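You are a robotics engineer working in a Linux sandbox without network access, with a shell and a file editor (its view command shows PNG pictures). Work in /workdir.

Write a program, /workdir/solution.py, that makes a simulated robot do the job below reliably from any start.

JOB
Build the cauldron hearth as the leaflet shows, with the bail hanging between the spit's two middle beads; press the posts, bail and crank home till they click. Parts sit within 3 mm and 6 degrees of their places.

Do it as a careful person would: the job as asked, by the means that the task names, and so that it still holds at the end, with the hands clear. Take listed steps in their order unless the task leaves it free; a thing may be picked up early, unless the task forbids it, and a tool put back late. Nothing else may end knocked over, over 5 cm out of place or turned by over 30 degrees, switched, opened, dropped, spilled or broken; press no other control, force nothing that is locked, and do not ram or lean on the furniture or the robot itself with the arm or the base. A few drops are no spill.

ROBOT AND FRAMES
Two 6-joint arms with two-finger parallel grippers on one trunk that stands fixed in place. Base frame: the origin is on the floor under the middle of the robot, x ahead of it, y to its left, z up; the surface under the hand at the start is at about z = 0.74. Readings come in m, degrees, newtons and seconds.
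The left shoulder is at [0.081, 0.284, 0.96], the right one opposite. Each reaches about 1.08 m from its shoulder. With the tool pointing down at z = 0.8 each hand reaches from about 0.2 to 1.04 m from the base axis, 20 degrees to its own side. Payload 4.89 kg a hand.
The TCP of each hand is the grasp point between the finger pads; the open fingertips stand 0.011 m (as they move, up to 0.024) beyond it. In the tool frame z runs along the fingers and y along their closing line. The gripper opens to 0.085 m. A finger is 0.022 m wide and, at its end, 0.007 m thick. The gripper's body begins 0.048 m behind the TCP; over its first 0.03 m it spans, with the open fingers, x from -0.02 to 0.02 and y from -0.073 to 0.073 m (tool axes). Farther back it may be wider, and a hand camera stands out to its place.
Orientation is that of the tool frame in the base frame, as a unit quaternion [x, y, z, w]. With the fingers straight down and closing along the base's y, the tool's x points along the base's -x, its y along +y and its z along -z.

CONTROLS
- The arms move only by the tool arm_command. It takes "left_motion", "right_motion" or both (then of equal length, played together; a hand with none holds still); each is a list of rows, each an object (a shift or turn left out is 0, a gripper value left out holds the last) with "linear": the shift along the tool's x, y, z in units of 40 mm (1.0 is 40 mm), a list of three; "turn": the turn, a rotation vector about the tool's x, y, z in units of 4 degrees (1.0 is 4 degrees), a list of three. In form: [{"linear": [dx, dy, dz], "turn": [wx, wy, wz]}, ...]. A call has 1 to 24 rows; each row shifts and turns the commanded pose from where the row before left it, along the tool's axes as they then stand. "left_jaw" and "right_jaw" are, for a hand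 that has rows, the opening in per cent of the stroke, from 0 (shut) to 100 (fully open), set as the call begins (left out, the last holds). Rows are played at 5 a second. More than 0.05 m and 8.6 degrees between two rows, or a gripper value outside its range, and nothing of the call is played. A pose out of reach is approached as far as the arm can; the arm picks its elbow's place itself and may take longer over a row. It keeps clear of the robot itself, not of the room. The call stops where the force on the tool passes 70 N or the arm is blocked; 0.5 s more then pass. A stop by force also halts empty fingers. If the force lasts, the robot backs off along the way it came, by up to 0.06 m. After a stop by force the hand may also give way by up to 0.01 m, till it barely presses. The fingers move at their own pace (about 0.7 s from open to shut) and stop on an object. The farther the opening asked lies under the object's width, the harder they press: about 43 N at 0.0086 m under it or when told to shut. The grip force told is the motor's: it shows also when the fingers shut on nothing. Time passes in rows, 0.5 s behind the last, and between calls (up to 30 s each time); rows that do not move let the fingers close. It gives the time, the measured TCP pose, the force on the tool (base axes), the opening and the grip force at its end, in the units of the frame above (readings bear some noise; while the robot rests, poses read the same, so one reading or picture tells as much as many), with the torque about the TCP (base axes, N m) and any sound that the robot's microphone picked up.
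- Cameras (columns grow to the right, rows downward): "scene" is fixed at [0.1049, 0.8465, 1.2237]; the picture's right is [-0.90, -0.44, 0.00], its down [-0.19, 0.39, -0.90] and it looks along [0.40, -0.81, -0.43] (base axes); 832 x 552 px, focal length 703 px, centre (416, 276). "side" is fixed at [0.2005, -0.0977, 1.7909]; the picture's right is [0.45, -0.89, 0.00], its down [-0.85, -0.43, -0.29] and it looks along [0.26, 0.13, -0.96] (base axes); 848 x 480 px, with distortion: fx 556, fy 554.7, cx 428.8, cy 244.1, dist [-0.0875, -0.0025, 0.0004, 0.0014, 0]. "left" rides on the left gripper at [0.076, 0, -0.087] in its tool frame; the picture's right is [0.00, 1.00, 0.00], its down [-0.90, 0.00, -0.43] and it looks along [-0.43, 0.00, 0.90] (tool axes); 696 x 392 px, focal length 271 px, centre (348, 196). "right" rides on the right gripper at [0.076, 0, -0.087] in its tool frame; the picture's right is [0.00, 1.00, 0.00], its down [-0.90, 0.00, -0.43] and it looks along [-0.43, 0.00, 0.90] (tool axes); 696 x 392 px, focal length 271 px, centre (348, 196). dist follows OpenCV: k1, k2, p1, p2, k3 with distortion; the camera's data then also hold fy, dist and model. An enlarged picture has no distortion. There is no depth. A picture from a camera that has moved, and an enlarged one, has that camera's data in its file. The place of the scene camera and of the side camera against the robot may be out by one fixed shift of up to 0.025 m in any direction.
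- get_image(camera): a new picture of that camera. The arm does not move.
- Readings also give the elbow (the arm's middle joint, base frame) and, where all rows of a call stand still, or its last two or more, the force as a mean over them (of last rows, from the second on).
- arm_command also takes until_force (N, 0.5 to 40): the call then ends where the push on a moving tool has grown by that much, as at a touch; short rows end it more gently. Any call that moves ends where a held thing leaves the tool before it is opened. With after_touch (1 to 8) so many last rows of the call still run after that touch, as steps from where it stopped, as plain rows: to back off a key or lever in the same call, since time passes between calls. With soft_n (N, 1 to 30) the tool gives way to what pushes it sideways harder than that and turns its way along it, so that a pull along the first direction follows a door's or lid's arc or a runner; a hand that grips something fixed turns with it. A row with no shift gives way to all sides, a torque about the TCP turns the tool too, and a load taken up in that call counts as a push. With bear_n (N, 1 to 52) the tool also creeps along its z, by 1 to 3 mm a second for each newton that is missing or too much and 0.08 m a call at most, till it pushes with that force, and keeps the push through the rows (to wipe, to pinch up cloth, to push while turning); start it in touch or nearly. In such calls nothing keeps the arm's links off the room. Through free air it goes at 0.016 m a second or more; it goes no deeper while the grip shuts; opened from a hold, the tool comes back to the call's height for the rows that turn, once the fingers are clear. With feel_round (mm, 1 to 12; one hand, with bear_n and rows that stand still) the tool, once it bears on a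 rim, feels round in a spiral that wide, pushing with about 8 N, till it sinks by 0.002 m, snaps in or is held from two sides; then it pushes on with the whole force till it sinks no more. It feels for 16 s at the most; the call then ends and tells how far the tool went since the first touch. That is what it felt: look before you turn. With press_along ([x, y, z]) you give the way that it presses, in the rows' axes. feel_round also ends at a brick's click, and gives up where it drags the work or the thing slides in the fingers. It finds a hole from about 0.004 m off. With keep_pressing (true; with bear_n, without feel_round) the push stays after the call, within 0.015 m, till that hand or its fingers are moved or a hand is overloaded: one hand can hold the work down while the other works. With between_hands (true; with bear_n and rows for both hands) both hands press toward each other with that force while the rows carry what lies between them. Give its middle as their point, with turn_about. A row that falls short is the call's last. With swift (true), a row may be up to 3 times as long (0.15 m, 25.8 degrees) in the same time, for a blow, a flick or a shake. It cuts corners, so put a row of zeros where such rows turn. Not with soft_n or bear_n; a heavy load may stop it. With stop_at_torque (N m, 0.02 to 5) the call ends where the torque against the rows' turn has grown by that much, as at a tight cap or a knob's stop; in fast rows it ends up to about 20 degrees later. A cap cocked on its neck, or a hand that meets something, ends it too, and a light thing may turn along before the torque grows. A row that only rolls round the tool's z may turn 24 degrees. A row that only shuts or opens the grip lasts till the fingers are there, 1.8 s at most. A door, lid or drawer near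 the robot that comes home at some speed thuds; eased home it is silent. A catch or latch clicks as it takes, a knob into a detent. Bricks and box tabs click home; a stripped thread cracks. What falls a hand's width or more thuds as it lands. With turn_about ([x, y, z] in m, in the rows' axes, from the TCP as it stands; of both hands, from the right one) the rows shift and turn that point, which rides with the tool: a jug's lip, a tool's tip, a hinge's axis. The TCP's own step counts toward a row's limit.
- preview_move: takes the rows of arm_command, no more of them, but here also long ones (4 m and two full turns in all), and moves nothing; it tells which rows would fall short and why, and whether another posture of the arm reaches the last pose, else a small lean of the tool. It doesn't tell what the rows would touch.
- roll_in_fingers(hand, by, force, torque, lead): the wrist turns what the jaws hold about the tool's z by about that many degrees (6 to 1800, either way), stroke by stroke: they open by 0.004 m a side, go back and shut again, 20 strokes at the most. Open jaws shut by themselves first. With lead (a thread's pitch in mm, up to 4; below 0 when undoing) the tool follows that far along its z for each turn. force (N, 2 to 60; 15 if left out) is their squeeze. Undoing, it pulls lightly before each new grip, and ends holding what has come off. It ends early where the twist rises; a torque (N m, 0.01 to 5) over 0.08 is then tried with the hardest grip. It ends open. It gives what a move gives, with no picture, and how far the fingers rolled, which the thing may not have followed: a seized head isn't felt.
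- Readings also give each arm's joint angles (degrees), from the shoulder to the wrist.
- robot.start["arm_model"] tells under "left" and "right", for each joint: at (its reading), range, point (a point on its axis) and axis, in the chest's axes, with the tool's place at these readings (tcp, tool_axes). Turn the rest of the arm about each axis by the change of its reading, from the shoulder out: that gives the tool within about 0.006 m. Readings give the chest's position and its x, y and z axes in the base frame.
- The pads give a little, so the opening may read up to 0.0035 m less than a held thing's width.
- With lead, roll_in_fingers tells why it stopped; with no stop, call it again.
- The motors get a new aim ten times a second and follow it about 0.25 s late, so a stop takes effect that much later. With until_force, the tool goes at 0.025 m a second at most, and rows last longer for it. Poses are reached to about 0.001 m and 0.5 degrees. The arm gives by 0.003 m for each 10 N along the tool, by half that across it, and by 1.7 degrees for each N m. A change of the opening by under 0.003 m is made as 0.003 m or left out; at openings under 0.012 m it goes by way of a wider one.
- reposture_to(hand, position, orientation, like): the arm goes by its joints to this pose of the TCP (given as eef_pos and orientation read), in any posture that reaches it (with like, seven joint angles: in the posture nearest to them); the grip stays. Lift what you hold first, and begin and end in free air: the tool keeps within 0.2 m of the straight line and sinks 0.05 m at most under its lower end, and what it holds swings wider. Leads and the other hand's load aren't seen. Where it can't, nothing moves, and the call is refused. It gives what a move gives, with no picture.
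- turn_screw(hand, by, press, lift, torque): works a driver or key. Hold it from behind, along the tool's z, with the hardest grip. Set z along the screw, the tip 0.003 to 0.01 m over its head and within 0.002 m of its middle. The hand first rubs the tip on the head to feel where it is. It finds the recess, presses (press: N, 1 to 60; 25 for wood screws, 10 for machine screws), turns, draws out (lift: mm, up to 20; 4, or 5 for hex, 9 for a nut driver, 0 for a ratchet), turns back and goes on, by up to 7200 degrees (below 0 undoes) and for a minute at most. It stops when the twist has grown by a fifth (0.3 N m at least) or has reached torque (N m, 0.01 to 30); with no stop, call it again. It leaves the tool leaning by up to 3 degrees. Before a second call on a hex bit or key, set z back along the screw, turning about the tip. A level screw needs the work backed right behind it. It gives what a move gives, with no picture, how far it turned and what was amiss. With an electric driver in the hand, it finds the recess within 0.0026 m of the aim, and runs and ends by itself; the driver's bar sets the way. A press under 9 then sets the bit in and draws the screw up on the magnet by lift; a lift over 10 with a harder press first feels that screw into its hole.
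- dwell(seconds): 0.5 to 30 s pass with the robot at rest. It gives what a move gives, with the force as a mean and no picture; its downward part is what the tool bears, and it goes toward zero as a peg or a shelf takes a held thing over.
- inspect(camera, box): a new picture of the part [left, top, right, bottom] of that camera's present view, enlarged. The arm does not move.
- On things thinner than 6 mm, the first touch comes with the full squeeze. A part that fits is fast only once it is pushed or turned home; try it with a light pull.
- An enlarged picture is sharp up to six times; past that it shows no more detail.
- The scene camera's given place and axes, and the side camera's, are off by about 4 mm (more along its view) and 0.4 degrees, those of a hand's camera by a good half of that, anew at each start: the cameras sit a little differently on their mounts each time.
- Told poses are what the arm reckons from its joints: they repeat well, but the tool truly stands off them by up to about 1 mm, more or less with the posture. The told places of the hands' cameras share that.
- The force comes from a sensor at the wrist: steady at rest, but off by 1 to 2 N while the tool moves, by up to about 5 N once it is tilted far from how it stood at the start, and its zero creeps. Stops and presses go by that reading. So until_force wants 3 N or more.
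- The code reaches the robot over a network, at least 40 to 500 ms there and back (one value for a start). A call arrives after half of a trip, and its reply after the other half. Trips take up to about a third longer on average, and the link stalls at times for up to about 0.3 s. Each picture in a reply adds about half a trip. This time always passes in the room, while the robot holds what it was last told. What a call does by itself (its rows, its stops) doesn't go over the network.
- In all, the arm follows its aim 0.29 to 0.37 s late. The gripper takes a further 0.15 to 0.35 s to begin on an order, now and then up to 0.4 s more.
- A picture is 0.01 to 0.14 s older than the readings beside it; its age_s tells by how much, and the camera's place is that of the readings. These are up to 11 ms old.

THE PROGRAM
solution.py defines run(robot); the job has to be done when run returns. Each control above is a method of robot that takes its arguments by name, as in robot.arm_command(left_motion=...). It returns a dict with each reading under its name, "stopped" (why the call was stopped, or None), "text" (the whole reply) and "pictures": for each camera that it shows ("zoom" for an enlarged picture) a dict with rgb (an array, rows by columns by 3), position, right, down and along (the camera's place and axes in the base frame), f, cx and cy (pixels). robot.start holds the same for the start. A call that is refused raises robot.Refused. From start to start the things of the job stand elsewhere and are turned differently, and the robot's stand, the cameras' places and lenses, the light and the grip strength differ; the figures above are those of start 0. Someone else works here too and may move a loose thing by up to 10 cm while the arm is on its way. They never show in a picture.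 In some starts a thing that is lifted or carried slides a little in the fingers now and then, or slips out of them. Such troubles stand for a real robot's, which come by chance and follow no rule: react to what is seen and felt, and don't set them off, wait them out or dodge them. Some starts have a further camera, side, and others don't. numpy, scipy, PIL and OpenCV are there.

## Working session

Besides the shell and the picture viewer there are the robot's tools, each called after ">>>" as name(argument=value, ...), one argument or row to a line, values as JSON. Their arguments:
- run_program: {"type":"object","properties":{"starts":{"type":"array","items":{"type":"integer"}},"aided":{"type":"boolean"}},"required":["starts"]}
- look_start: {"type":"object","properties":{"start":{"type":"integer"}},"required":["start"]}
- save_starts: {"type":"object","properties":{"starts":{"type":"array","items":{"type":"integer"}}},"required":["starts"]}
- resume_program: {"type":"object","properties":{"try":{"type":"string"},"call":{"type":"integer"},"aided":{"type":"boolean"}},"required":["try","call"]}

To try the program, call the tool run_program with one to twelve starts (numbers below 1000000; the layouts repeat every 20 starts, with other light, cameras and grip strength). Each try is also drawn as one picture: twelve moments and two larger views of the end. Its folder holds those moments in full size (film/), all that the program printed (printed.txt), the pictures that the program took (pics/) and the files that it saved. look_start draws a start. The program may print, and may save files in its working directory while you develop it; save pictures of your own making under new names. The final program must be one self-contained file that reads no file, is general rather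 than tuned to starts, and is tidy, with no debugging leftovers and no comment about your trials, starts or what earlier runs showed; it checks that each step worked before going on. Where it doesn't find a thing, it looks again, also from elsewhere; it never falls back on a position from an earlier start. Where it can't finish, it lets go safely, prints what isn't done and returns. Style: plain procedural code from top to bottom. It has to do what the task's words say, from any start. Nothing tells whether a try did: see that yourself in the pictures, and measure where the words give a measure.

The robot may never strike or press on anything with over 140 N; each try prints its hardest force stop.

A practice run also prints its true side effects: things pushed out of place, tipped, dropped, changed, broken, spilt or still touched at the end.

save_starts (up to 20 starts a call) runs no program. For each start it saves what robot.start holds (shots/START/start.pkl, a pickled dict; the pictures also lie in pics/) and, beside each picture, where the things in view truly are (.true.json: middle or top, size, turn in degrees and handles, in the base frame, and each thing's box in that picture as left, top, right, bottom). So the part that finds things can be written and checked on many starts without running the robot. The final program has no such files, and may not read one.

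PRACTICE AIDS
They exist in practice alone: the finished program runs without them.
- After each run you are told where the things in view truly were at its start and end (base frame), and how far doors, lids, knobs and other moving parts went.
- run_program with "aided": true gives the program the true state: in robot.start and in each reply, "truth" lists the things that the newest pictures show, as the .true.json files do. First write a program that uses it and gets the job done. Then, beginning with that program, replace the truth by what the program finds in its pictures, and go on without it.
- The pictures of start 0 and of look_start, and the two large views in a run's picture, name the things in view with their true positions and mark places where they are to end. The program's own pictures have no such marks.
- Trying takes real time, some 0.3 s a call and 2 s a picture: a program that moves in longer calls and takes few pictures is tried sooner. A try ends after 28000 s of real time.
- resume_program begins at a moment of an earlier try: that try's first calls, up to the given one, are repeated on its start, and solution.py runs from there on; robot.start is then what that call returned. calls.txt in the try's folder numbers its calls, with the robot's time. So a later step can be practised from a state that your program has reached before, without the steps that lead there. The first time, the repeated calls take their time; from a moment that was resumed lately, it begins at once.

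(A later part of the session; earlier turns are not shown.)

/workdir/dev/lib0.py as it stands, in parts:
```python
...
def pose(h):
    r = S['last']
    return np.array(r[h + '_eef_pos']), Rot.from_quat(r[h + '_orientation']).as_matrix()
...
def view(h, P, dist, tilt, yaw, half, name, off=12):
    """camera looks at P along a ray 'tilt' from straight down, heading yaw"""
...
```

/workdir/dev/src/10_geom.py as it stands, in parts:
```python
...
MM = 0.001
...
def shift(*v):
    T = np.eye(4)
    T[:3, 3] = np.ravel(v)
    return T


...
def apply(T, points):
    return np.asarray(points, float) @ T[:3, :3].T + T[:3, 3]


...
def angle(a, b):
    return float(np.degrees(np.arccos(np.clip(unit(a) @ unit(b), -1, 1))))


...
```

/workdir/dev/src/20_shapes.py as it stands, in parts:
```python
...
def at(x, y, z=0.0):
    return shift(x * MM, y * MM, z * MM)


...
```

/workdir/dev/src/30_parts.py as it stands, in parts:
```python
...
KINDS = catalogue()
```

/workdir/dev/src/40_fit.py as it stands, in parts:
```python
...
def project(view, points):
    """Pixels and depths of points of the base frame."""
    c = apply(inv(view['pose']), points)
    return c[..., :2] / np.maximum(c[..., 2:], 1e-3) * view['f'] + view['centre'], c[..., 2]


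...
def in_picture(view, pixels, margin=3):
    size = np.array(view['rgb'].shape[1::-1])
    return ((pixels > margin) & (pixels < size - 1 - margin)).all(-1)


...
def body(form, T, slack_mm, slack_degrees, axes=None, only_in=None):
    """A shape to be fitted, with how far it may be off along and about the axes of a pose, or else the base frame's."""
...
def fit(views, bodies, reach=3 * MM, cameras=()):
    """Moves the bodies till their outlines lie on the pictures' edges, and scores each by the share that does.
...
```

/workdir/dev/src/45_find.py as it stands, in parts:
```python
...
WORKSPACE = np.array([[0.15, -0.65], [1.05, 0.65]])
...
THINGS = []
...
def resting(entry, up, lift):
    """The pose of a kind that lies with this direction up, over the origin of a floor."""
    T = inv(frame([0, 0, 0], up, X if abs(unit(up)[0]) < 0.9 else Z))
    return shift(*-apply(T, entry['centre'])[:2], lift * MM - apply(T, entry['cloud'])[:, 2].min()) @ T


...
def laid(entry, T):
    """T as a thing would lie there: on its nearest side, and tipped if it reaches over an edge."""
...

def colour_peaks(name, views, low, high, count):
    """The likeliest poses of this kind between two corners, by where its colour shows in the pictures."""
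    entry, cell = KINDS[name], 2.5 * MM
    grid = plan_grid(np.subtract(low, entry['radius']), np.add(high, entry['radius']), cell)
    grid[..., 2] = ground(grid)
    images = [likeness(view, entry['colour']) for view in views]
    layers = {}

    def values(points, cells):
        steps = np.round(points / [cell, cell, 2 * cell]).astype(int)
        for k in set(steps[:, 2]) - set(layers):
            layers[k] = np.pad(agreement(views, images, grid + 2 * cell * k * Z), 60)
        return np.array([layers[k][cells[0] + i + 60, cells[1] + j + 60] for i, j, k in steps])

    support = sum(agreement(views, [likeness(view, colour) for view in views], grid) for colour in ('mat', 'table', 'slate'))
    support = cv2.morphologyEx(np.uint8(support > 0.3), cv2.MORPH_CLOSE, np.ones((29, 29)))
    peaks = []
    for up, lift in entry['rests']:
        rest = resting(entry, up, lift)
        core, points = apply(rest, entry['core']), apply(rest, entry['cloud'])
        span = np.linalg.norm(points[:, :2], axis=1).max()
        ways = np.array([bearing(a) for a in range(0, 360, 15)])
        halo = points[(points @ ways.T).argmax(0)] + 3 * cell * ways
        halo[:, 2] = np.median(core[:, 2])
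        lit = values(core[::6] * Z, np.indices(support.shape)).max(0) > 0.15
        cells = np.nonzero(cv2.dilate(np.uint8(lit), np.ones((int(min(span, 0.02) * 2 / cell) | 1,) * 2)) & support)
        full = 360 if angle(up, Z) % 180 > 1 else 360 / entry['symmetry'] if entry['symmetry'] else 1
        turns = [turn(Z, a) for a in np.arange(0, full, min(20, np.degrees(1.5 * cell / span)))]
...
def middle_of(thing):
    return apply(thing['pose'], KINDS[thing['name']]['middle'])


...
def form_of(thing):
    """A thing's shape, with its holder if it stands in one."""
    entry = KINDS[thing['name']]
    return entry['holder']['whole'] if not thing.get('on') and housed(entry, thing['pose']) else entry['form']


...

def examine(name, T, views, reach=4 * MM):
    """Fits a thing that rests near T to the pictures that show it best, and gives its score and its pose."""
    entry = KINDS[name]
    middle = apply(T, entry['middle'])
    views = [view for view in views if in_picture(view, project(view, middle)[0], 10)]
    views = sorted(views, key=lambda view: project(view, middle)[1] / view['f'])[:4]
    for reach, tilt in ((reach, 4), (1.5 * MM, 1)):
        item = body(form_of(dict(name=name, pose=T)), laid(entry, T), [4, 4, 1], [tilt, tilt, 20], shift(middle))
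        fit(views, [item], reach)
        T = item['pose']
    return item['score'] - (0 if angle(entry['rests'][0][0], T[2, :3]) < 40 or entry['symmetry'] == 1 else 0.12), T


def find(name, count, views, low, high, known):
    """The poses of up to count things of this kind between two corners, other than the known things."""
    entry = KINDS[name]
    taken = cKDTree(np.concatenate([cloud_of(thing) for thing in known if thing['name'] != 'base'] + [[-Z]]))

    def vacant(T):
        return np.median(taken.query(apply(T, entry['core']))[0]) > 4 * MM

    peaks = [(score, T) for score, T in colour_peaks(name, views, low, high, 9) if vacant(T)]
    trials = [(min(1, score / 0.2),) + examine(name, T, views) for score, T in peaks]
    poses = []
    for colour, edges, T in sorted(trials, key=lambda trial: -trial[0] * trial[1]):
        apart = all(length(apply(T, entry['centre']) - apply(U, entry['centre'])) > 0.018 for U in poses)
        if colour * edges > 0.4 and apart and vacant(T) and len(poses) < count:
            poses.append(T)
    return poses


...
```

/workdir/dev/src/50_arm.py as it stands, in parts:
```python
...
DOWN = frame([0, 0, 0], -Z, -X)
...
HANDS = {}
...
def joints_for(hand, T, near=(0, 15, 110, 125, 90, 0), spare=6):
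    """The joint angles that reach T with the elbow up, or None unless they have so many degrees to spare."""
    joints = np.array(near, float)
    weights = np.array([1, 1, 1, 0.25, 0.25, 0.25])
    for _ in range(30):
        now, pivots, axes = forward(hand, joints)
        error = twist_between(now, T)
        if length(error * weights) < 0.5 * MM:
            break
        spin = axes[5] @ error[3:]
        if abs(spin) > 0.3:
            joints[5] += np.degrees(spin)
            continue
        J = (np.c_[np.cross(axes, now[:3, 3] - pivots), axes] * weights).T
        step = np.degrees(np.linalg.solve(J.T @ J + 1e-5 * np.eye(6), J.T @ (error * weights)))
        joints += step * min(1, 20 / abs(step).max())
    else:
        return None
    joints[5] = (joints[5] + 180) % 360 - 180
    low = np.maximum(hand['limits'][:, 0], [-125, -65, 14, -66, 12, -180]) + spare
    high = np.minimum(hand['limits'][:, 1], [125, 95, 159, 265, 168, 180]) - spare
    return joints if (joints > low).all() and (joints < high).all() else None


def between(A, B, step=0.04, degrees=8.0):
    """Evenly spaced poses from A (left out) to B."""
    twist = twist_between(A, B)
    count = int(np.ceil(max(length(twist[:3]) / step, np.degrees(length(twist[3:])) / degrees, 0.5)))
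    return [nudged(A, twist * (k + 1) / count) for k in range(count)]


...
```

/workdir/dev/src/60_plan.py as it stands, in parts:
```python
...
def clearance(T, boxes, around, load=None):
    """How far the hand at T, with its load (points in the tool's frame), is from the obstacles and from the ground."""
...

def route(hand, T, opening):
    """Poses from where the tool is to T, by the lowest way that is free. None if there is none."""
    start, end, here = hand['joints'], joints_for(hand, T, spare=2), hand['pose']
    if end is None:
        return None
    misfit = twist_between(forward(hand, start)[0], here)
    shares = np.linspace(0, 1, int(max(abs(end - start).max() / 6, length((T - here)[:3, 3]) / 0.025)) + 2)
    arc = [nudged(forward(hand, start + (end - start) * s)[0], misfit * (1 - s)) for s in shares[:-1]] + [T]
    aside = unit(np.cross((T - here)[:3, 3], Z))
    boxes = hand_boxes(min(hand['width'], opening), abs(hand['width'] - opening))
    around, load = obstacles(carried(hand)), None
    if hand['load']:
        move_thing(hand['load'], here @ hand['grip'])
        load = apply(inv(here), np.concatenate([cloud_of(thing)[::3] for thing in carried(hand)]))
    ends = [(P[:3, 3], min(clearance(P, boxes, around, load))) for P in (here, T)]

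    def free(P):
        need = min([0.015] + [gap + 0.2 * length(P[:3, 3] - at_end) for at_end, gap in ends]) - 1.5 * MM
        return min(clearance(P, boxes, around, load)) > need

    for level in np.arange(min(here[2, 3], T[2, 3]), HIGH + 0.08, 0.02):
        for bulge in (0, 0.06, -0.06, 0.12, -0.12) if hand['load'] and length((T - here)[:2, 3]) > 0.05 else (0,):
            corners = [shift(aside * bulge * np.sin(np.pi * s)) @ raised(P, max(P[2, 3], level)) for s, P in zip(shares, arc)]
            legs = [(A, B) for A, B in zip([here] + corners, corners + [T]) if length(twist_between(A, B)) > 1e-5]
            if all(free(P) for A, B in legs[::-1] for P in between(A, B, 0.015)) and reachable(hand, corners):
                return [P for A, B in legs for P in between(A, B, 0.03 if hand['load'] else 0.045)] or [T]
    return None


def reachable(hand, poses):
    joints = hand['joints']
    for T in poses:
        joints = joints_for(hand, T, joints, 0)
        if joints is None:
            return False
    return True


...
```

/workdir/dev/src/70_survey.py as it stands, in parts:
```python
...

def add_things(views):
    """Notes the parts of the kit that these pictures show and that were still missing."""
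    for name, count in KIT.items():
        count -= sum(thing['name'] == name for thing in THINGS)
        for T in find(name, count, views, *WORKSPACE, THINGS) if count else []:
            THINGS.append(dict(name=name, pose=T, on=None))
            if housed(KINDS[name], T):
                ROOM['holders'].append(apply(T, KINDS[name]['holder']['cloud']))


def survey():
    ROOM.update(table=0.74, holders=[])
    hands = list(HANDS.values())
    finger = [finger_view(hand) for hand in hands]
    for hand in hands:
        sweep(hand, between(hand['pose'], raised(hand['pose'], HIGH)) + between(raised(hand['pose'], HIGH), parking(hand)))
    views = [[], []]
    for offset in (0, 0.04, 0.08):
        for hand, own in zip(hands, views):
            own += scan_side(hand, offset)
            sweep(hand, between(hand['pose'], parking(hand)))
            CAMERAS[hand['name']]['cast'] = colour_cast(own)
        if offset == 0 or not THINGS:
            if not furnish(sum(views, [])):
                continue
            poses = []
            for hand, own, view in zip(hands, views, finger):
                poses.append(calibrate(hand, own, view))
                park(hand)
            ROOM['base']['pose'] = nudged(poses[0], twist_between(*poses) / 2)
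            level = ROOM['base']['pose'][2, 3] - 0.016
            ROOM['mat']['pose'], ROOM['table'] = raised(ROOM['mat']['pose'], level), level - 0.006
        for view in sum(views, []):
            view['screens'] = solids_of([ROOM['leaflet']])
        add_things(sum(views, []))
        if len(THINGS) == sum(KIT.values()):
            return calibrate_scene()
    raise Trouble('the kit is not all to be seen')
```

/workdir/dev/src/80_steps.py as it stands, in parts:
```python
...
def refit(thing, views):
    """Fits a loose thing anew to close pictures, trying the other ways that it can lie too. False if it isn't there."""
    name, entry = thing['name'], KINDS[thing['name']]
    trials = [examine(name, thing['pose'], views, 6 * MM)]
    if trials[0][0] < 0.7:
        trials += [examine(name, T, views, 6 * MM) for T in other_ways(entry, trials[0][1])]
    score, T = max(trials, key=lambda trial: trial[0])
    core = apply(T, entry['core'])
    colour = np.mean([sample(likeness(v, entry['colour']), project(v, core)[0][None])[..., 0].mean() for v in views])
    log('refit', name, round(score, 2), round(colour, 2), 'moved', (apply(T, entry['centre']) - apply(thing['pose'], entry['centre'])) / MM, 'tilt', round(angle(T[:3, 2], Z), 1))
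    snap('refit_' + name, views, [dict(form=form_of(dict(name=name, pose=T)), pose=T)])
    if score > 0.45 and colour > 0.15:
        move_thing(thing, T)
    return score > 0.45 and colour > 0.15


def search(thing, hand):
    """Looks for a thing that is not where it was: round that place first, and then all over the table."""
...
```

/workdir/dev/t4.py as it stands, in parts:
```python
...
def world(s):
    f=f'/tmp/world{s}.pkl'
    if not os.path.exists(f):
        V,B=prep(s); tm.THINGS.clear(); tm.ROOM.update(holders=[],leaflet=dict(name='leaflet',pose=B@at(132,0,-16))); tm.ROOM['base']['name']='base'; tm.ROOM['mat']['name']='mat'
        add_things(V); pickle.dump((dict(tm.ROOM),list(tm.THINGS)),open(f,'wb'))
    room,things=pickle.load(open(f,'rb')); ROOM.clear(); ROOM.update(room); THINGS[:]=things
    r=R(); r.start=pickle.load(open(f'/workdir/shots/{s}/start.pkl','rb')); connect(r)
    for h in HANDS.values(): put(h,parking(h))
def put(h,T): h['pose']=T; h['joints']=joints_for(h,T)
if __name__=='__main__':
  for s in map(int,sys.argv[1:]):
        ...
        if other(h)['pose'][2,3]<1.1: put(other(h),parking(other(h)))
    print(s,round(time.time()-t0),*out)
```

View /tmp/a.png

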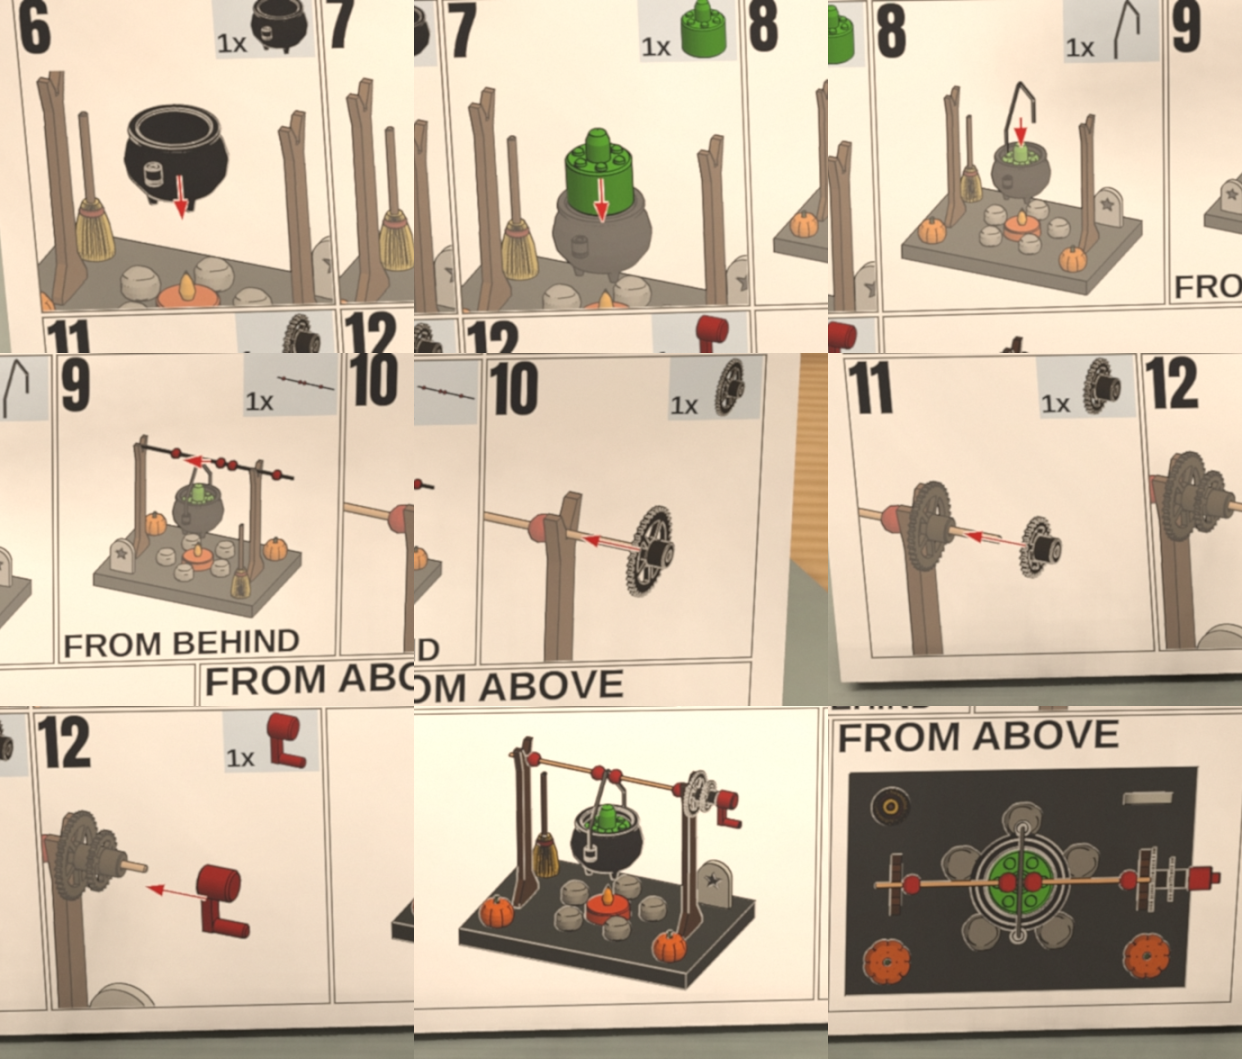

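```bash
cd /workdir/dev; python3 - <<'E'
import re
s=open('src/45_find.py').read()
old=s[s.index("def examine("):s.index("def find(")]
new='''def examine(name, T, views):
    """Fits a thing that rests near T to the pictures that show it best, and gives its score and its pose."""
    entry = KINDS[name]
    middle = apply(T, entry['middle'])
    views = [view for view in views if in_picture(view, project(view, middle)[0], 10)]
    views = sorted(views, key=lambda view: project(view, middle)[1] / view['f'])[:4]
    for reach, tilt, rise in ((10, 2, 1), (4, 4, 2), (1.5, 1, 1)):
        T = laid(entry, T)
        item = body(form_of(dict(name=name, pose=T)), T, [4, 4, rise], [tilt, tilt, 20], shift(apply(T, entry['middle'])))
        fit(views, [item], reach * MM)
        T = item['pose']
    return item['score'] - (0 if angle(entry['rests'][0][0], T[2, :3]) < 40 or entry['symmetry'] == 1 else 0.12), T


'''
s=s.replace(old,new); open('src/45_find.py','w').write(s)
s=open('src/80_steps.py').read().replace(", views, 6 * MM)",", views)"); open('src/80_steps.py','w').write(s)
E
rm -f /tmp/world*.pkl; export OMP_NUM_THREADS=1 OPENBLAS_NUM_THREADS=1
(time python3 t4.py 0 1 2 3 4 > /tmp/o1.txt 2>&1) 2>/tmp/tm.txt & python3 t4.py 5 6 7 8 9 > /tmp/o2.txt 2>&1; wait; cat /tmp/o1.txt /tmp/o2.txt /tmp/tm.txt
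```

```text
Traceback (most recent call last):
  File "/workdir/dev/t4.py", line 30, in <module>
    g=best_goal(h,goals,h['grip'],p['width'],obstacles(family(th)))[1]; T=g@at(0,0,22)@inv(h['grip']) if name!='spit' else at(0,0,25)@g@inv(h['grip'])
                                                                          ~^~~~~~~~~~~
ValueError: matmul: Input operand 0 does not have enough dimensions (has 0, gufunc core with signature (n?,k),(k,m?)->(n?,m?) requires 1)
Traceback (most recent call last):
  File "/workdir/dev/t4.py", line 30, in <module>
    g=best_goal(h,goals,h['grip'],p['width'],obstacles(family(th)))[1]; T=g@at(0,0,22)@inv(h['grip']) if name!='spit' else at(0,0,25)@g@inv(h['grip'])
                                                                          ~^~~~~~~~~~~
ValueError: matmul: Input operand 0 does not have enough dimensions (has 0, gufunc core with signature (n?,k),(k,m?)->(n?,m?) requires 1)

real	0m55.835s
user	0m53.705s
sys	0m1.729s
```

```bash
cd /workdir/dev; sed -i 's/g=best_goal(h,goals,h\[.grip.\],p\[.width.\],obstacles(family(th)))\[1\];/g=goals[best_goal(h,goals,h["grip"],p["width"],obstacles(family(th)))[1]];/' t4.py
export OMP_NUM_THREADS=1 OPENBLAS_NUM_THREADS=1
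(time python3 t4.py 0 1 2 3 4 > /tmp/o1.txt 2>&1) 2>/tmp/tm.txt & python3 t4.py 5 6 7 8 9 > /tmp/o2.txt 2>&1; wait; cat /tmp/o1.txt /tmp/o2.txt /tmp/tm.txt
```

```text
0 13 19 light:l,1.8,17/0°,h20 stone:l,0.9,0/0°,h8 stone:l,0.5,0/0°,h11 stone:l,1.1,0/0°,h7 stone:l,1.3,1/0°,h14 stone:l,2.4,12/12°,h23 heads:l,0.4,0/0°,h75 broom:l,0.3,0/0°,h40 NOGRIP pumpkin pumpk:l,2.1,12/12°,h17 post:l,0.2,0/0°,h14 post:r,0.3,0/0°,h34 plug:r,1.9,1/0°,NOROUTE2 bail:r,0.4,1/0°,h20 spit:l,0.6,0/0°,h140 big g:r,4.4,20/56°,NOROUTE2 littl:r,4.2,13/56°,h91 NOGRIP crank
1 15 19 light:l,1.7,2/0°,h39 stone:l,0.1,0/0°,h20 stone:l,1.3,1/0°,h5 stone:l,1.1,0/0°,h160 stone:l,3.6,12/12°,h100 stone:l,2.0,12/12°,h40 heads:l,0.4,1/0°,h74 broom:l,0.1,0/0°,h40 pumpk:l,1.1,1/0°,h4 pumpk:l,1.0,1/0°,h6 post:l,0.3,0/0°,h14 post:r,0.2,0/0°,h34 plug:r,1.8,0/0°,NOROUTE2 bail:r,0.4,1/0°,h20 spit:r,1.3,3/0°,h140 big g:r,5.5,34/56°,h87 littl:r,5.1,34/56°,h86 NOGRIP crank
2 18 19 light:l,1.6,1/0°,h18 stone:l,1.1,1/0°,NOROUTE2 stone:l,2.0,8/24°,h6 stone:l,0.4,0/0°,h40 stone:l,0.7,0/0°,NOROUTE1,NOROUTE2 stone:l,1.1,0/0°,h40 heads:l,0.4,1/0°,h73 broom:l,0.2,0/0°,NOROUTE2 pumpk:l,1.1,1/0°,h3 pumpk:l,1.1,1/0°,h15 post:l,0.2,0/0°,h14 post:r,0.3,0/0°,h34 plug:r,1.9,2/0°,NOROUTE2 bail:r,0.4,1/0°,h20 spit:l,0.6,3/0°,h140 big g:r,4.4,23/56°,h89 littl:r,4.9,34/56°,NOROUTE2 crank:r,1.6,2/5°,h105
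3 10 19 light:l,1.6,1/0°,h19 stone:l,1.2,12/12°,h20 stone:l,1.2,0/0°,h8 stone:l,0.3,0/0°,h7 stone:l,1.3,21/0°,h40 stone:l,1.1,0/0°,h40 heads:l,0.3,1/0°,h74 broom:l,0.2,0/0°,h40 pumpk:l,1.1,0/0°,h4 pumpk:l,1.7,19/12°,h20 post:l,0.2,0/0°,h14 post:r,0.1,0/0°,h34 plug:r,1.8,0/0°,NOROUTE2 bail:r,0.6,1/0°,h20 spit:r,0.7,3/0°,h140 big g:r,5.4,21/56°,h88 littl:r,5.2,34/56°,h88 crank:r,2.2,2/5°,h105
4 15 19 light:l,1.6,1/0°,h18 stone:l,0.2,1/0°,h40 stone:l,0.4,1/0°,h4 stone:l,0.4,1/0°,h9 stone:l,0.6,1/0°,h9 stone:l,2.0,29/0°,NOROUTE2 heads:l,0.9,0/0°,h73 broom:l,0.1,0/0°,NOROUTE2 NOGRIP pumpkin pumpk:l,0.0,1/0°,h21 post:l,0.2,0/0°,h13 post:r,0.2,0/0°,h34 plug:r,1.8,1/0°,NOROUTE2 bail:r,0.3,1/0°,h20 spit:r,1.2,2/0°,h140 big g:r,5.6,33/56°,h88 littl:r,5.2,33/56°,h87 crank:r,4.3,10/12°,h110
5 13 19 light:l,1.6,1/0°,h8 stone:l,1.3,11/12°,h40 stone:l,1.4,0/0°,h6 stone:l,1.0,1/0°,h14 stone:l,0.5,0/0°,h10 stone:l,1.1,0/0°,h40 heads:l,0.3,0/0°,h74 broom:l,0.2,0/0°,h40 pumpk:l,1.2,1/0°,h3 pumpk:l,1.3,1/0°,h100 post:l,0.5,0/0°,h13 post:r,0.2,0/0°,h33 plug:r,1.8,1/0°,NOROUTE2 bail:r,0.4,1/0°,h20 spit:r,1.2,1/0°,h140 big g:r,5.5,33/56°,h87 littl:r,5.1,34/56°,h88 crank:r,2.2,2/5°,h104
6 10 19 light:l,1.6,2/0°,h19 stone:l,0.1,1/0°,h20 stone:l,1.1,0/0°,h10 stone:l,1.2,1/0°,h8 stone:l,0.5,0/0°,h20 stone:l,1.0,0/0°,h100 heads:l,0.5,0/0°,h74 broom:l,0.3,0/0°,h40 pumpk:l,1.0,1/0°,h4 pumpk:l,1.4,20/12°,h20 post:l,0.5,0/0°,h14 post:r,0.3,0/0°,h15 plug:r,2.0,1/0°,NOROUTE2 bail:r,0.7,1/0°,h20 spit:r,0.9,4/0°,h140 big g:r,4.9,23/56°,NOROUTE2 littl:r,4.9,34/56°,h87 crank:r,1.5,2/5°,h111
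7 12 19 light:l,4.2,22/36°,h30 stone:l,2.2,13/12°,h20 stone:l,0.5,0/0°,h5 stone:l,0.3,1/0°,h8 stone:l,1.1,1/0°,h40 stone:l,1.8,0/0°,h40 heads:l,0.3,1/0°,h74 broom:l,0.1,0/0°,h40 pumpk:l,1.0,1/0°,h6 pumpk:l,1.0,1/0°,h40 post:l,0.1,0/0°,h14 post:r,0.2,0/0°,h14 plug:r,2.0,1/0°,NOROUTE2 bail:r,0.6,0/0°,h20 spit:r,1.1,3/0°,h140 big g:r,5.6,33/56°,h87 littl:r,5.2,34/56°,h87 crank:r,2.8,3/5°,h105
8 11 19 light:l,1.6,2/0°,h39 stone:l,0.2,1/0°,h20 stone:l,0.5,0/0°,h5 stone:l,2.2,18/12°,h7 stone:l,0.5,1/0°,h7 stone:l,1.7,1/0°,h20 heads:l,0.4,1/0°,h74 broom:l,0.1,0/0°,h40 pumpk:l,1.4,1/0°,NOROUTE1,NOROUTE2 pumpk:l,1.2,1/0°,h20 post:l,0.4,0/0°,h14 post:r,0.2,0/0°,h34 plug:r,1.9,1/0°,NOROUTE2 bail:r,0.3,1/0°,h20 spit:r,1.1,0/0°,h140 big g:r,5.5,34/56°,h87 littl:r,5.1,34/56°,h87 crank:r,1.7,1/5°,h105
9 10 19 light:l,1.8,15/0°,h20 NOGRIP stone stone:l,0.3,0/0°,h12 stone:l,1.1,1/0°,h5 stone:l,0.6,0/0°,h20 stone:l,1.3,18/0°,h40 heads:l,0.4,0/0°,h74 broom:l,0.3,0/0°,h40 pumpk:l,1.1,1/0°,NOROUTE1,h3 pumpk:l,1.4,1/0°,h15 post:l,0.1,0/0°,h14 post:r,0.3,0/0°,h13 plug:r,1.9,1/0°,NOROUTE2 bail:r,0.4,1/0°,h20 spit:l,0.6,4/0°,h140 big g:r,5.2,23/56°,h89 littl:r,4.9,34/56°,h87 crank:r,4.0,11/13°,h105

real	4m50.088s
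user	4m42.962s
sys	0m4.154s
```

```bash
cd /workdir/dev; cat > t5.py <<'E'
from t4 import *
for s in (0,4,9,2,8):
    world(s)
    h=HANDS['left']
    for t in THINGS:
        m=middle_of(t)
        if m[0]<0.33:
            hh=HANDS['left' if m[1]>0 else 'right']
            T=shift(m)@DOWN
            print(s,t['name'],m,round(angle(t['pose'][:3,2],Z)),[ (lambda j: None if j is None else np.round(j).tolist())(joints_for(hh,shift(0,0,dz)@T,spare=-20)) for dz in (0,0.05,0.15)])
print(HANDS['left']['limits'],HANDS['left']['pivots'],HANDS['left']['zero'])
E
python3 t5.py
```

```text
0 pumpkin [0.3092 0.3877 0.7579] 1 [[-25.0, 4.0, 164.0, 168.0, 90.0, -25.0], [-25.0, -16.0, 160.0, 144.0, 90.0, -25.0], [-25.0, -36.0, 149.0, 113.0, 90.0, -25.0]]
0 pumpkin [0.2831 0.2338 0.7509] 156 [[12.0, 11.0, 158.0, 169.0, 90.0, 12.0], [12.0, -5.0, 155.0, 150.0, 90.0, 12.0], [12.0, -25.0, 146.0, 121.0, 90.0, 12.0]]
0 big gear [ 0.2967 -0.2255  0.7495] 14 [[13.0, 13.0, 155.0, 168.0, 90.0, 13.0], [13.0, -2.0, 153.0, 151.0, 90.0, 13.0], [13.0, -21.0, 144.0, 123.0, 90.0, 13.0]]
0 little gear [ 0.3011 -0.3135  0.7482] 21 [[-7.0, 10.0, 162.0, 172.0, 90.0, -7.0], [-7.0, -9.0, 159.0, 150.0, 90.0, -7.0], [-7.0, -31.0, 149.0, 118.0, 90.0, -7.0]]
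0 stone [0.3072 0.3416 0.7551] 0 [[-14.0, 7.0, 163.0, 169.0, 90.0, -14.0], [-14.0, -13.0, 159.0, 147.0, 90.0, -14.0], [-14.0, -33.0, 149.0, 116.0, 90.0, -14.0]]
0 stone [0.2925 0.1852 0.7524] 0 [[21.0, 14.0, 151.0, 165.0, 90.0, 21.0], [21.0, 1.0, 149.0, 150.0, 90.0, 21.0], [21.0, -16.0, 141.0, 125.0, 90.0, 21.0]]
4 pumpkin [0.3278 0.1476 0.7508] 136 [[25.0, 18.0, 143.0, 161.0, 90.0, 25.0], [25.0, 8.0, 142.0, 150.0, 90.0, 25.0], [25.0, -7.0, 135.0, 128.0, 90.0, 25.0]]
9 big gear [ 0.2809 -0.1643  0.7495] 11 [[26.0, 15.0, 150.0, 165.0, 90.0, 26.0], [26.0, 3.0, 148.0, 151.0, 90.0, 26.0], [26.0, -15.0, 141.0, 126.0, 90.0, 26.0]]
9 crank [ 0.328  -0.2739  0.7516] 89 [[3.0, 12.0, 155.0, 167.0, 90.0, 3.0], [3.0, -3.0, 153.0, 151.0, 90.0, 3.0], [3.0, -21.0, 144.0, 123.0, 90.0, 3.0]]
9 stone [0.3188 0.2408 0.7525] 0 [[10.0, 12.0, 154.0, 166.0, 90.0, 10.0], [10.0, -1.0, 152.0, 150.0, 90.0, 10.0], [10.0, -20.0, 143.0, 123.0, 90.0, 10.0]]
9 stone [0.2918 0.162  0.7493] 179 [[25.0, 16.0, 149.0, 165.0, 90.0, 25.0], [25.0, 4.0, 147.0, 151.0, 90.0, 25.0], [25.0, -13.0, 139.0, 126.0, 90.0, 25.0]]
8 stone [0.3285 0.1318 0.7502] 29 [[27.0, 19.0, 141.0, 160.0, 90.0, 27.0], [27.0, 9.0, 140.0, 149.0, 90.0, 27.0], [27.0, -5.0, 133.0, 128.0, 90.0, 27.0]]
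[[-170.  170.]
 [ -95.  112.]
 [   2.  164.]
 [ -66.  273.]
 [-170.  170.]
 [-175.  175.]] [[0.06   0.42   0.96  ]
 [0.0693 0.2823 0.96  ]
 [0.057  0.4128 1.385 ]
 [0.4285 0.4379 1.2624]
 [0.4371 0.3112 1.2624]
 [0.5369 0.318  1.1625]] [ -3.88  -0.47 108.69 108.23  90.    -3.88]
```

```bash
cd /workdir/dev; python3 - <<'E'
s=open('src/50_arm.py').read()
s=s.replace("[125, 95, 159, 265, 168, 180]","[125, 95, 180, 265, 168, 180]"); open('src/50_arm.py','w').write(s)
s=open('src/45_find.py').read()
s=s.replace("def colour_peaks(name, views, low, high, count):","def colour_peaks(name, rests, views, low, high, count):")
s=s.replace("""    for up, lift in entry['rests']:
        rest = resting(entry, up, lift)
        core,""","""    for up, lift in rests:
        rest = resting(entry, up, lift)
        core,""")
s=s.replace("""def find(name, count, views, low, high, known):
    \"\"\"The poses of up to count things of this kind between two corners, other than the known things.\"\"\"
    entry = KINDS[name]
""","""def find(name, count, views, low, high, known, toppled=True):
    \"\"\"The poses of up to count things of this kind between two corners, other than the known things.\"\"\"
    entry = KINDS[name]
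    rests = entry['rests'] if toppled or entry['symmetry'] == 1 else entry['rests'][:1]
""")
s=s.replace("colour_peaks(name, views, low, high, 9)","colour_peaks(name, rests, views, low, high, 9)")
open('src/45_find.py','w').write(s)
s=open('src/70_survey.py').read()
s=s.replace("def add_things(views):","def add_things(views, toppled=False):").replace("*WORKSPACE, THINGS) if count","*WORKSPACE, THINGS, toppled) if count").replace("add_things(sum(views, []))","add_things(sum(views, []), offset > 0)")
open('src/70_survey.py','w').write(s)
s=open('t4.py').read()
s=s.replace("T=g@at(0,0,22)@inv","T=g@at(0,0,45 if name=='plug' else 22)@inv")
open('t4.py','w').write(s)
E
rm -f /tmp/world*.pkl; export OMP_NUM_THREADS=1 OPENBLAS_NUM_THREADS=1
(time python3 t4.py 0 1 2 3 4 > /tmp/o1.txt 2>&1) 2>/tmp/tm.txt & python3 t4.py 5 6 7 8 9 > /tmp/o2.txt 2>&1; wait; cat /tmp/o1.txt /tmp/o2.txt | python3 -c "
import sys,re
for l in sys.stdin:
    w=re.sub(r'big g','big',l).replace('NOGRIP ','NOGRIP_').split(); print(*w[:3],*[x for x in w[3:] if 'NO' in x or re.search(r',h1\d\d',x) and x[:2] in('st','pu','li')])
"; cat /tmp/tm.txt
```

```text
0 10 19 big:r,4.4,20/56°,NOROUTE2 NOGRIP_crank
1 12 19 stone:l,1.1,0/0°,h160 stone:l,3.6,12/12°,h100 NOGRIP_crank
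2 15 19 stone:l,1.1,1/0°,NOROUTE2 stone:l,0.7,0/0°,NOROUTE1,NOROUTE2 broom:l,0.2,0/0°,NOROUTE2 littl:r,4.9,34/56°,NOROUTE2
3 8 19
4 12 19 stone:l,2.0,29/0°,NOROUTE2 broom:l,0.1,0/0°,NOROUTE2
5 9 19 pumpk:l,1.3,1/0°,h100
6 8 19 stone:l,1.0,0/0°,h100 big:r,4.9,23/56°,NOROUTE2
7 9 19
8 9 19 pumpk:l,1.4,1/0°,NOROUTE1,NOROUTE2
9 9 19 pumpk:l,1.1,1/0°,NOROUTE1,h3

real	4m16.446s
user	4m9.272s
sys	0m5.013s
```

```bash
cd /workdir/dev; cat > t5.py <<'E'
import t4
from t4 import *
src=open('src/60_plan.py').read()
r=src[src.index('def route('):src.index('def reachable')]
r=r.replace("    if end is None:\n","    if end is None:\n        print('   end unreachable',T[:3,3],joints_for(hand,T,spare=-20))\n")
r=r.replace("    return None\n\n\n","""    print('   ends',ends,start,end)
    bad=[P for A,B in legs for P in between(A,B,0.015) if not free(P)]
    print('   bad',len(bad),[(P[:3,3],np.round(clearance(P,boxes,around,load),4)) for P in bad[:2]],'reach',reachable(hand,corners))
    return None
""")
exec(r,t4.__dict__); route=t4.route
m=open('t4.py').read(); m=m[m.index("if __name__"):]
exec(m.replace('print(s,round','(s,round'))
E
export OMP_NUM_THREADS=1 OPENBLAS_NUM_THREADS=1; python3 t5.py 0 2 4 > /tmp/o1.txt 2>&1 & python3 t5.py 6 8 9 > /tmp/o2.txt 2>&1; wait; cat /tmp/o1.txt /tmp/o2.txt
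```

```text
   ends [(array([ 0.2952, -0.2255,  0.8094]), np.float64(0.03)), (array([ 0.4882, -0.0899,  0.8985]), np.float64(0.0006904623415018665))] [ 10.8447   2.6622 140.5458 123.5526  86.9434   8.7675] [ -0.5784  16.2112 130.8042 143.8973  34.0901 -94.0951]
   bad 1 [(array([ 0.4882, -0.0899,  0.913 ]), array([0.0007, 0.1189]))] reach True
   ends [(array([0.6166, 0.2179, 0.8076]), np.float64(0.007253280233629519)), (array([0.6439, 0.0651, 0.8137]), np.float64(0.015036440239368568))] [  6.7768  28.9243 106.9337 135.3182  89.8235 -31.5728] [ 19.9886  37.7287  90.1084 127.8818  90.0408  16.9384]
   bad 1 [(array([0.6166, 0.2179, 0.8222]), array([0.0073, 0.0465]))] reach True
   ends [(array([0.58  , 0.0897, 0.8411]), np.float64(0.03)), (array([0.7955, 0.3348, 0.8169]), np.float64(0.0015521635123120232))] [ 19.8688  28.1282 101.8159 129.9889  90.0407 -13.1814] [ -3.8752  43.9435  77.9609 121.9556  89.8728  48.3491]
   bad 6 [(array([0.7955, 0.3348, 0.9045]), array([0.0096, 0.1341])), (array([0.7955, 0.3348, 0.8899]), array([0.0055, 0.1195]))] reach True
   ends [(array([0.7956, 0.3347, 0.8069]), np.float64(0.002248236576808192)), (array([0.5777, 0.0475, 0.8111]), np.float64(0.015120234584739867))] [ -3.87    44.6904  78.274  123.0156  89.8728  48.3543] [ 23.6175  33.1382  98.95   132.1305  90.0434  65.5673]
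   bad 7 [(array([0.7956, 0.3347, 0.8215]), array([0.0015, 0.0482])), (array([0.7956, 0.3347, 0.8361]), array([0.0014, 0.0628]))] reach False
   ends [(array([0.6946, 0.2878, 0.8562]), np.float64(0.018210110277664913)), (array([0.6579, 0.1405, 0.8589]), np.float64(0.013485819134577408))] [ -0.1597  30.3131  95.4064 125.9644  90.0349 -45.1974] [ 13.3485  31.54    92.8384 124.4272  90.0356 -49.7017]
   bad 1 [(array([0.6579, 0.1405, 0.8736]), array([0.0135, 0.0367]))] reach False
   ends [(array([0.5081, 0.0757, 0.8115]), np.float64(0.022824943114824525)), (array([ 0.6005, -0.0713,  0.8986]), np.float64(0.001938868685425618))] [ 45.8499  47.7723  72.3676  98.6487 117.0453 -48.5538] [  1.573   27.9101 115.2688 150.0583  34.2395 -81.7681]
   bad 1 [(array([ 0.6005, -0.0713,  0.9132]), array([0.0013, 0.1191]))] reach False
   ends [(array([0.6689, 0.262 , 0.805 ]), np.float64(0.03)), (array([ 0.5432, -0.1468,  0.8109]), np.float64(0.009727170327826449))] [ -8.9816  31.7886 111.2098 147.669   61.0811  95.1589] [ 39.2259  44.944   77.061  122.0214  90.1223 144.2212]
   bad 1 [(array([ 0.5432, -0.1468,  0.8259]), array([0.0098, 0.0369]))] reach False
   ends [(array([0.6052, 0.1185, 0.8564]), np.float64(0.009768413856303802)), (array([ 0.5765, -0.0309,  0.8588]), np.float64(0.013804035857420648))] [ 16.5102  27.5962  99.8267 127.502   89.9784 -17.7032] [ 29.8874  34.5295  87.726  122.2906  90.1196 -30.1173]
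   bad 2 [(array([0.6052, 0.1185, 0.8711]), array([0.0097, 0.0504])), (array([0.6052, 0.1185, 0.8859]), array([0.013 , 0.0652]))] reach False
   ends [(array([0.3829, 0.0825, 0.8098]), np.float64(0.03)), (array([ 0.5799, -0.0346,  0.8977]), np.float64(0.0006904623415019321))] [ 37.221   33.0605  97.7613 114.8894  73.0118  42.536 ] [  5.4769  28.4679 115.0361 151.6547  34.2786 -80.1962]
   bad 1 [(array([ 0.5799, -0.0346,  0.9123]), array([0.0008, 0.1189]))] reach True
   ends [(array([0.5739, 0.0486, 0.8884]), np.float64(0.011098104503388025)), (array([0.6672, 0.2331, 0.8194]), np.float64(0.0053617631536276))] [ 23.6125  26.371   96.0695 122.4413  89.9055 -33.3866] [  4.7619  31.8096  99.9257 132.6101  89.607  -94.1755]
   bad 5 [(array([0.6672, 0.2331, 0.8925]), array([0.0111, 0.1214])), (array([0.6672, 0.2331, 0.8779]), array([0.0058, 0.1068]))] reach True
   ends [(array([0.6679, 0.233 , 0.8084]), np.float64(0.005132665791123952)), (array([0.482 , 0.0438, 0.812 ]), np.float64(0.009685269573105906))] [  4.7811  32.9705 100.0929 133.9383  89.6068 -94.1564] [ 27.9585  25.6724 111.8163 137.4964  89.9064 -59.0405]
   bad 7 [(array([0.6679, 0.233 , 0.823 ]), array([0.005 , 0.0488])), (array([0.6679, 0.233 , 0.8376]), array([0.0048, 0.0634]))] reach True
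   ends [(array([0.5265, 0.1188, 0.8887]), np.float64(0.01099261044017754)), (array([0.4553, 0.1755, 0.8198]), np.float64(0.013016238940071574))] [ 18.8843  17.1692 109.7826 127.03    90.0002 -56.1389] [ 15.0861  14.2205 128.4315 143.4051  90.1921 -44.9847]
   bad 4 [(array([0.4553, 0.1755, 0.8783]), array([0.0127, 0.1071])), (array([0.4553, 0.1755, 0.8637]), array([0.0124, 0.0925]))] reach True
```

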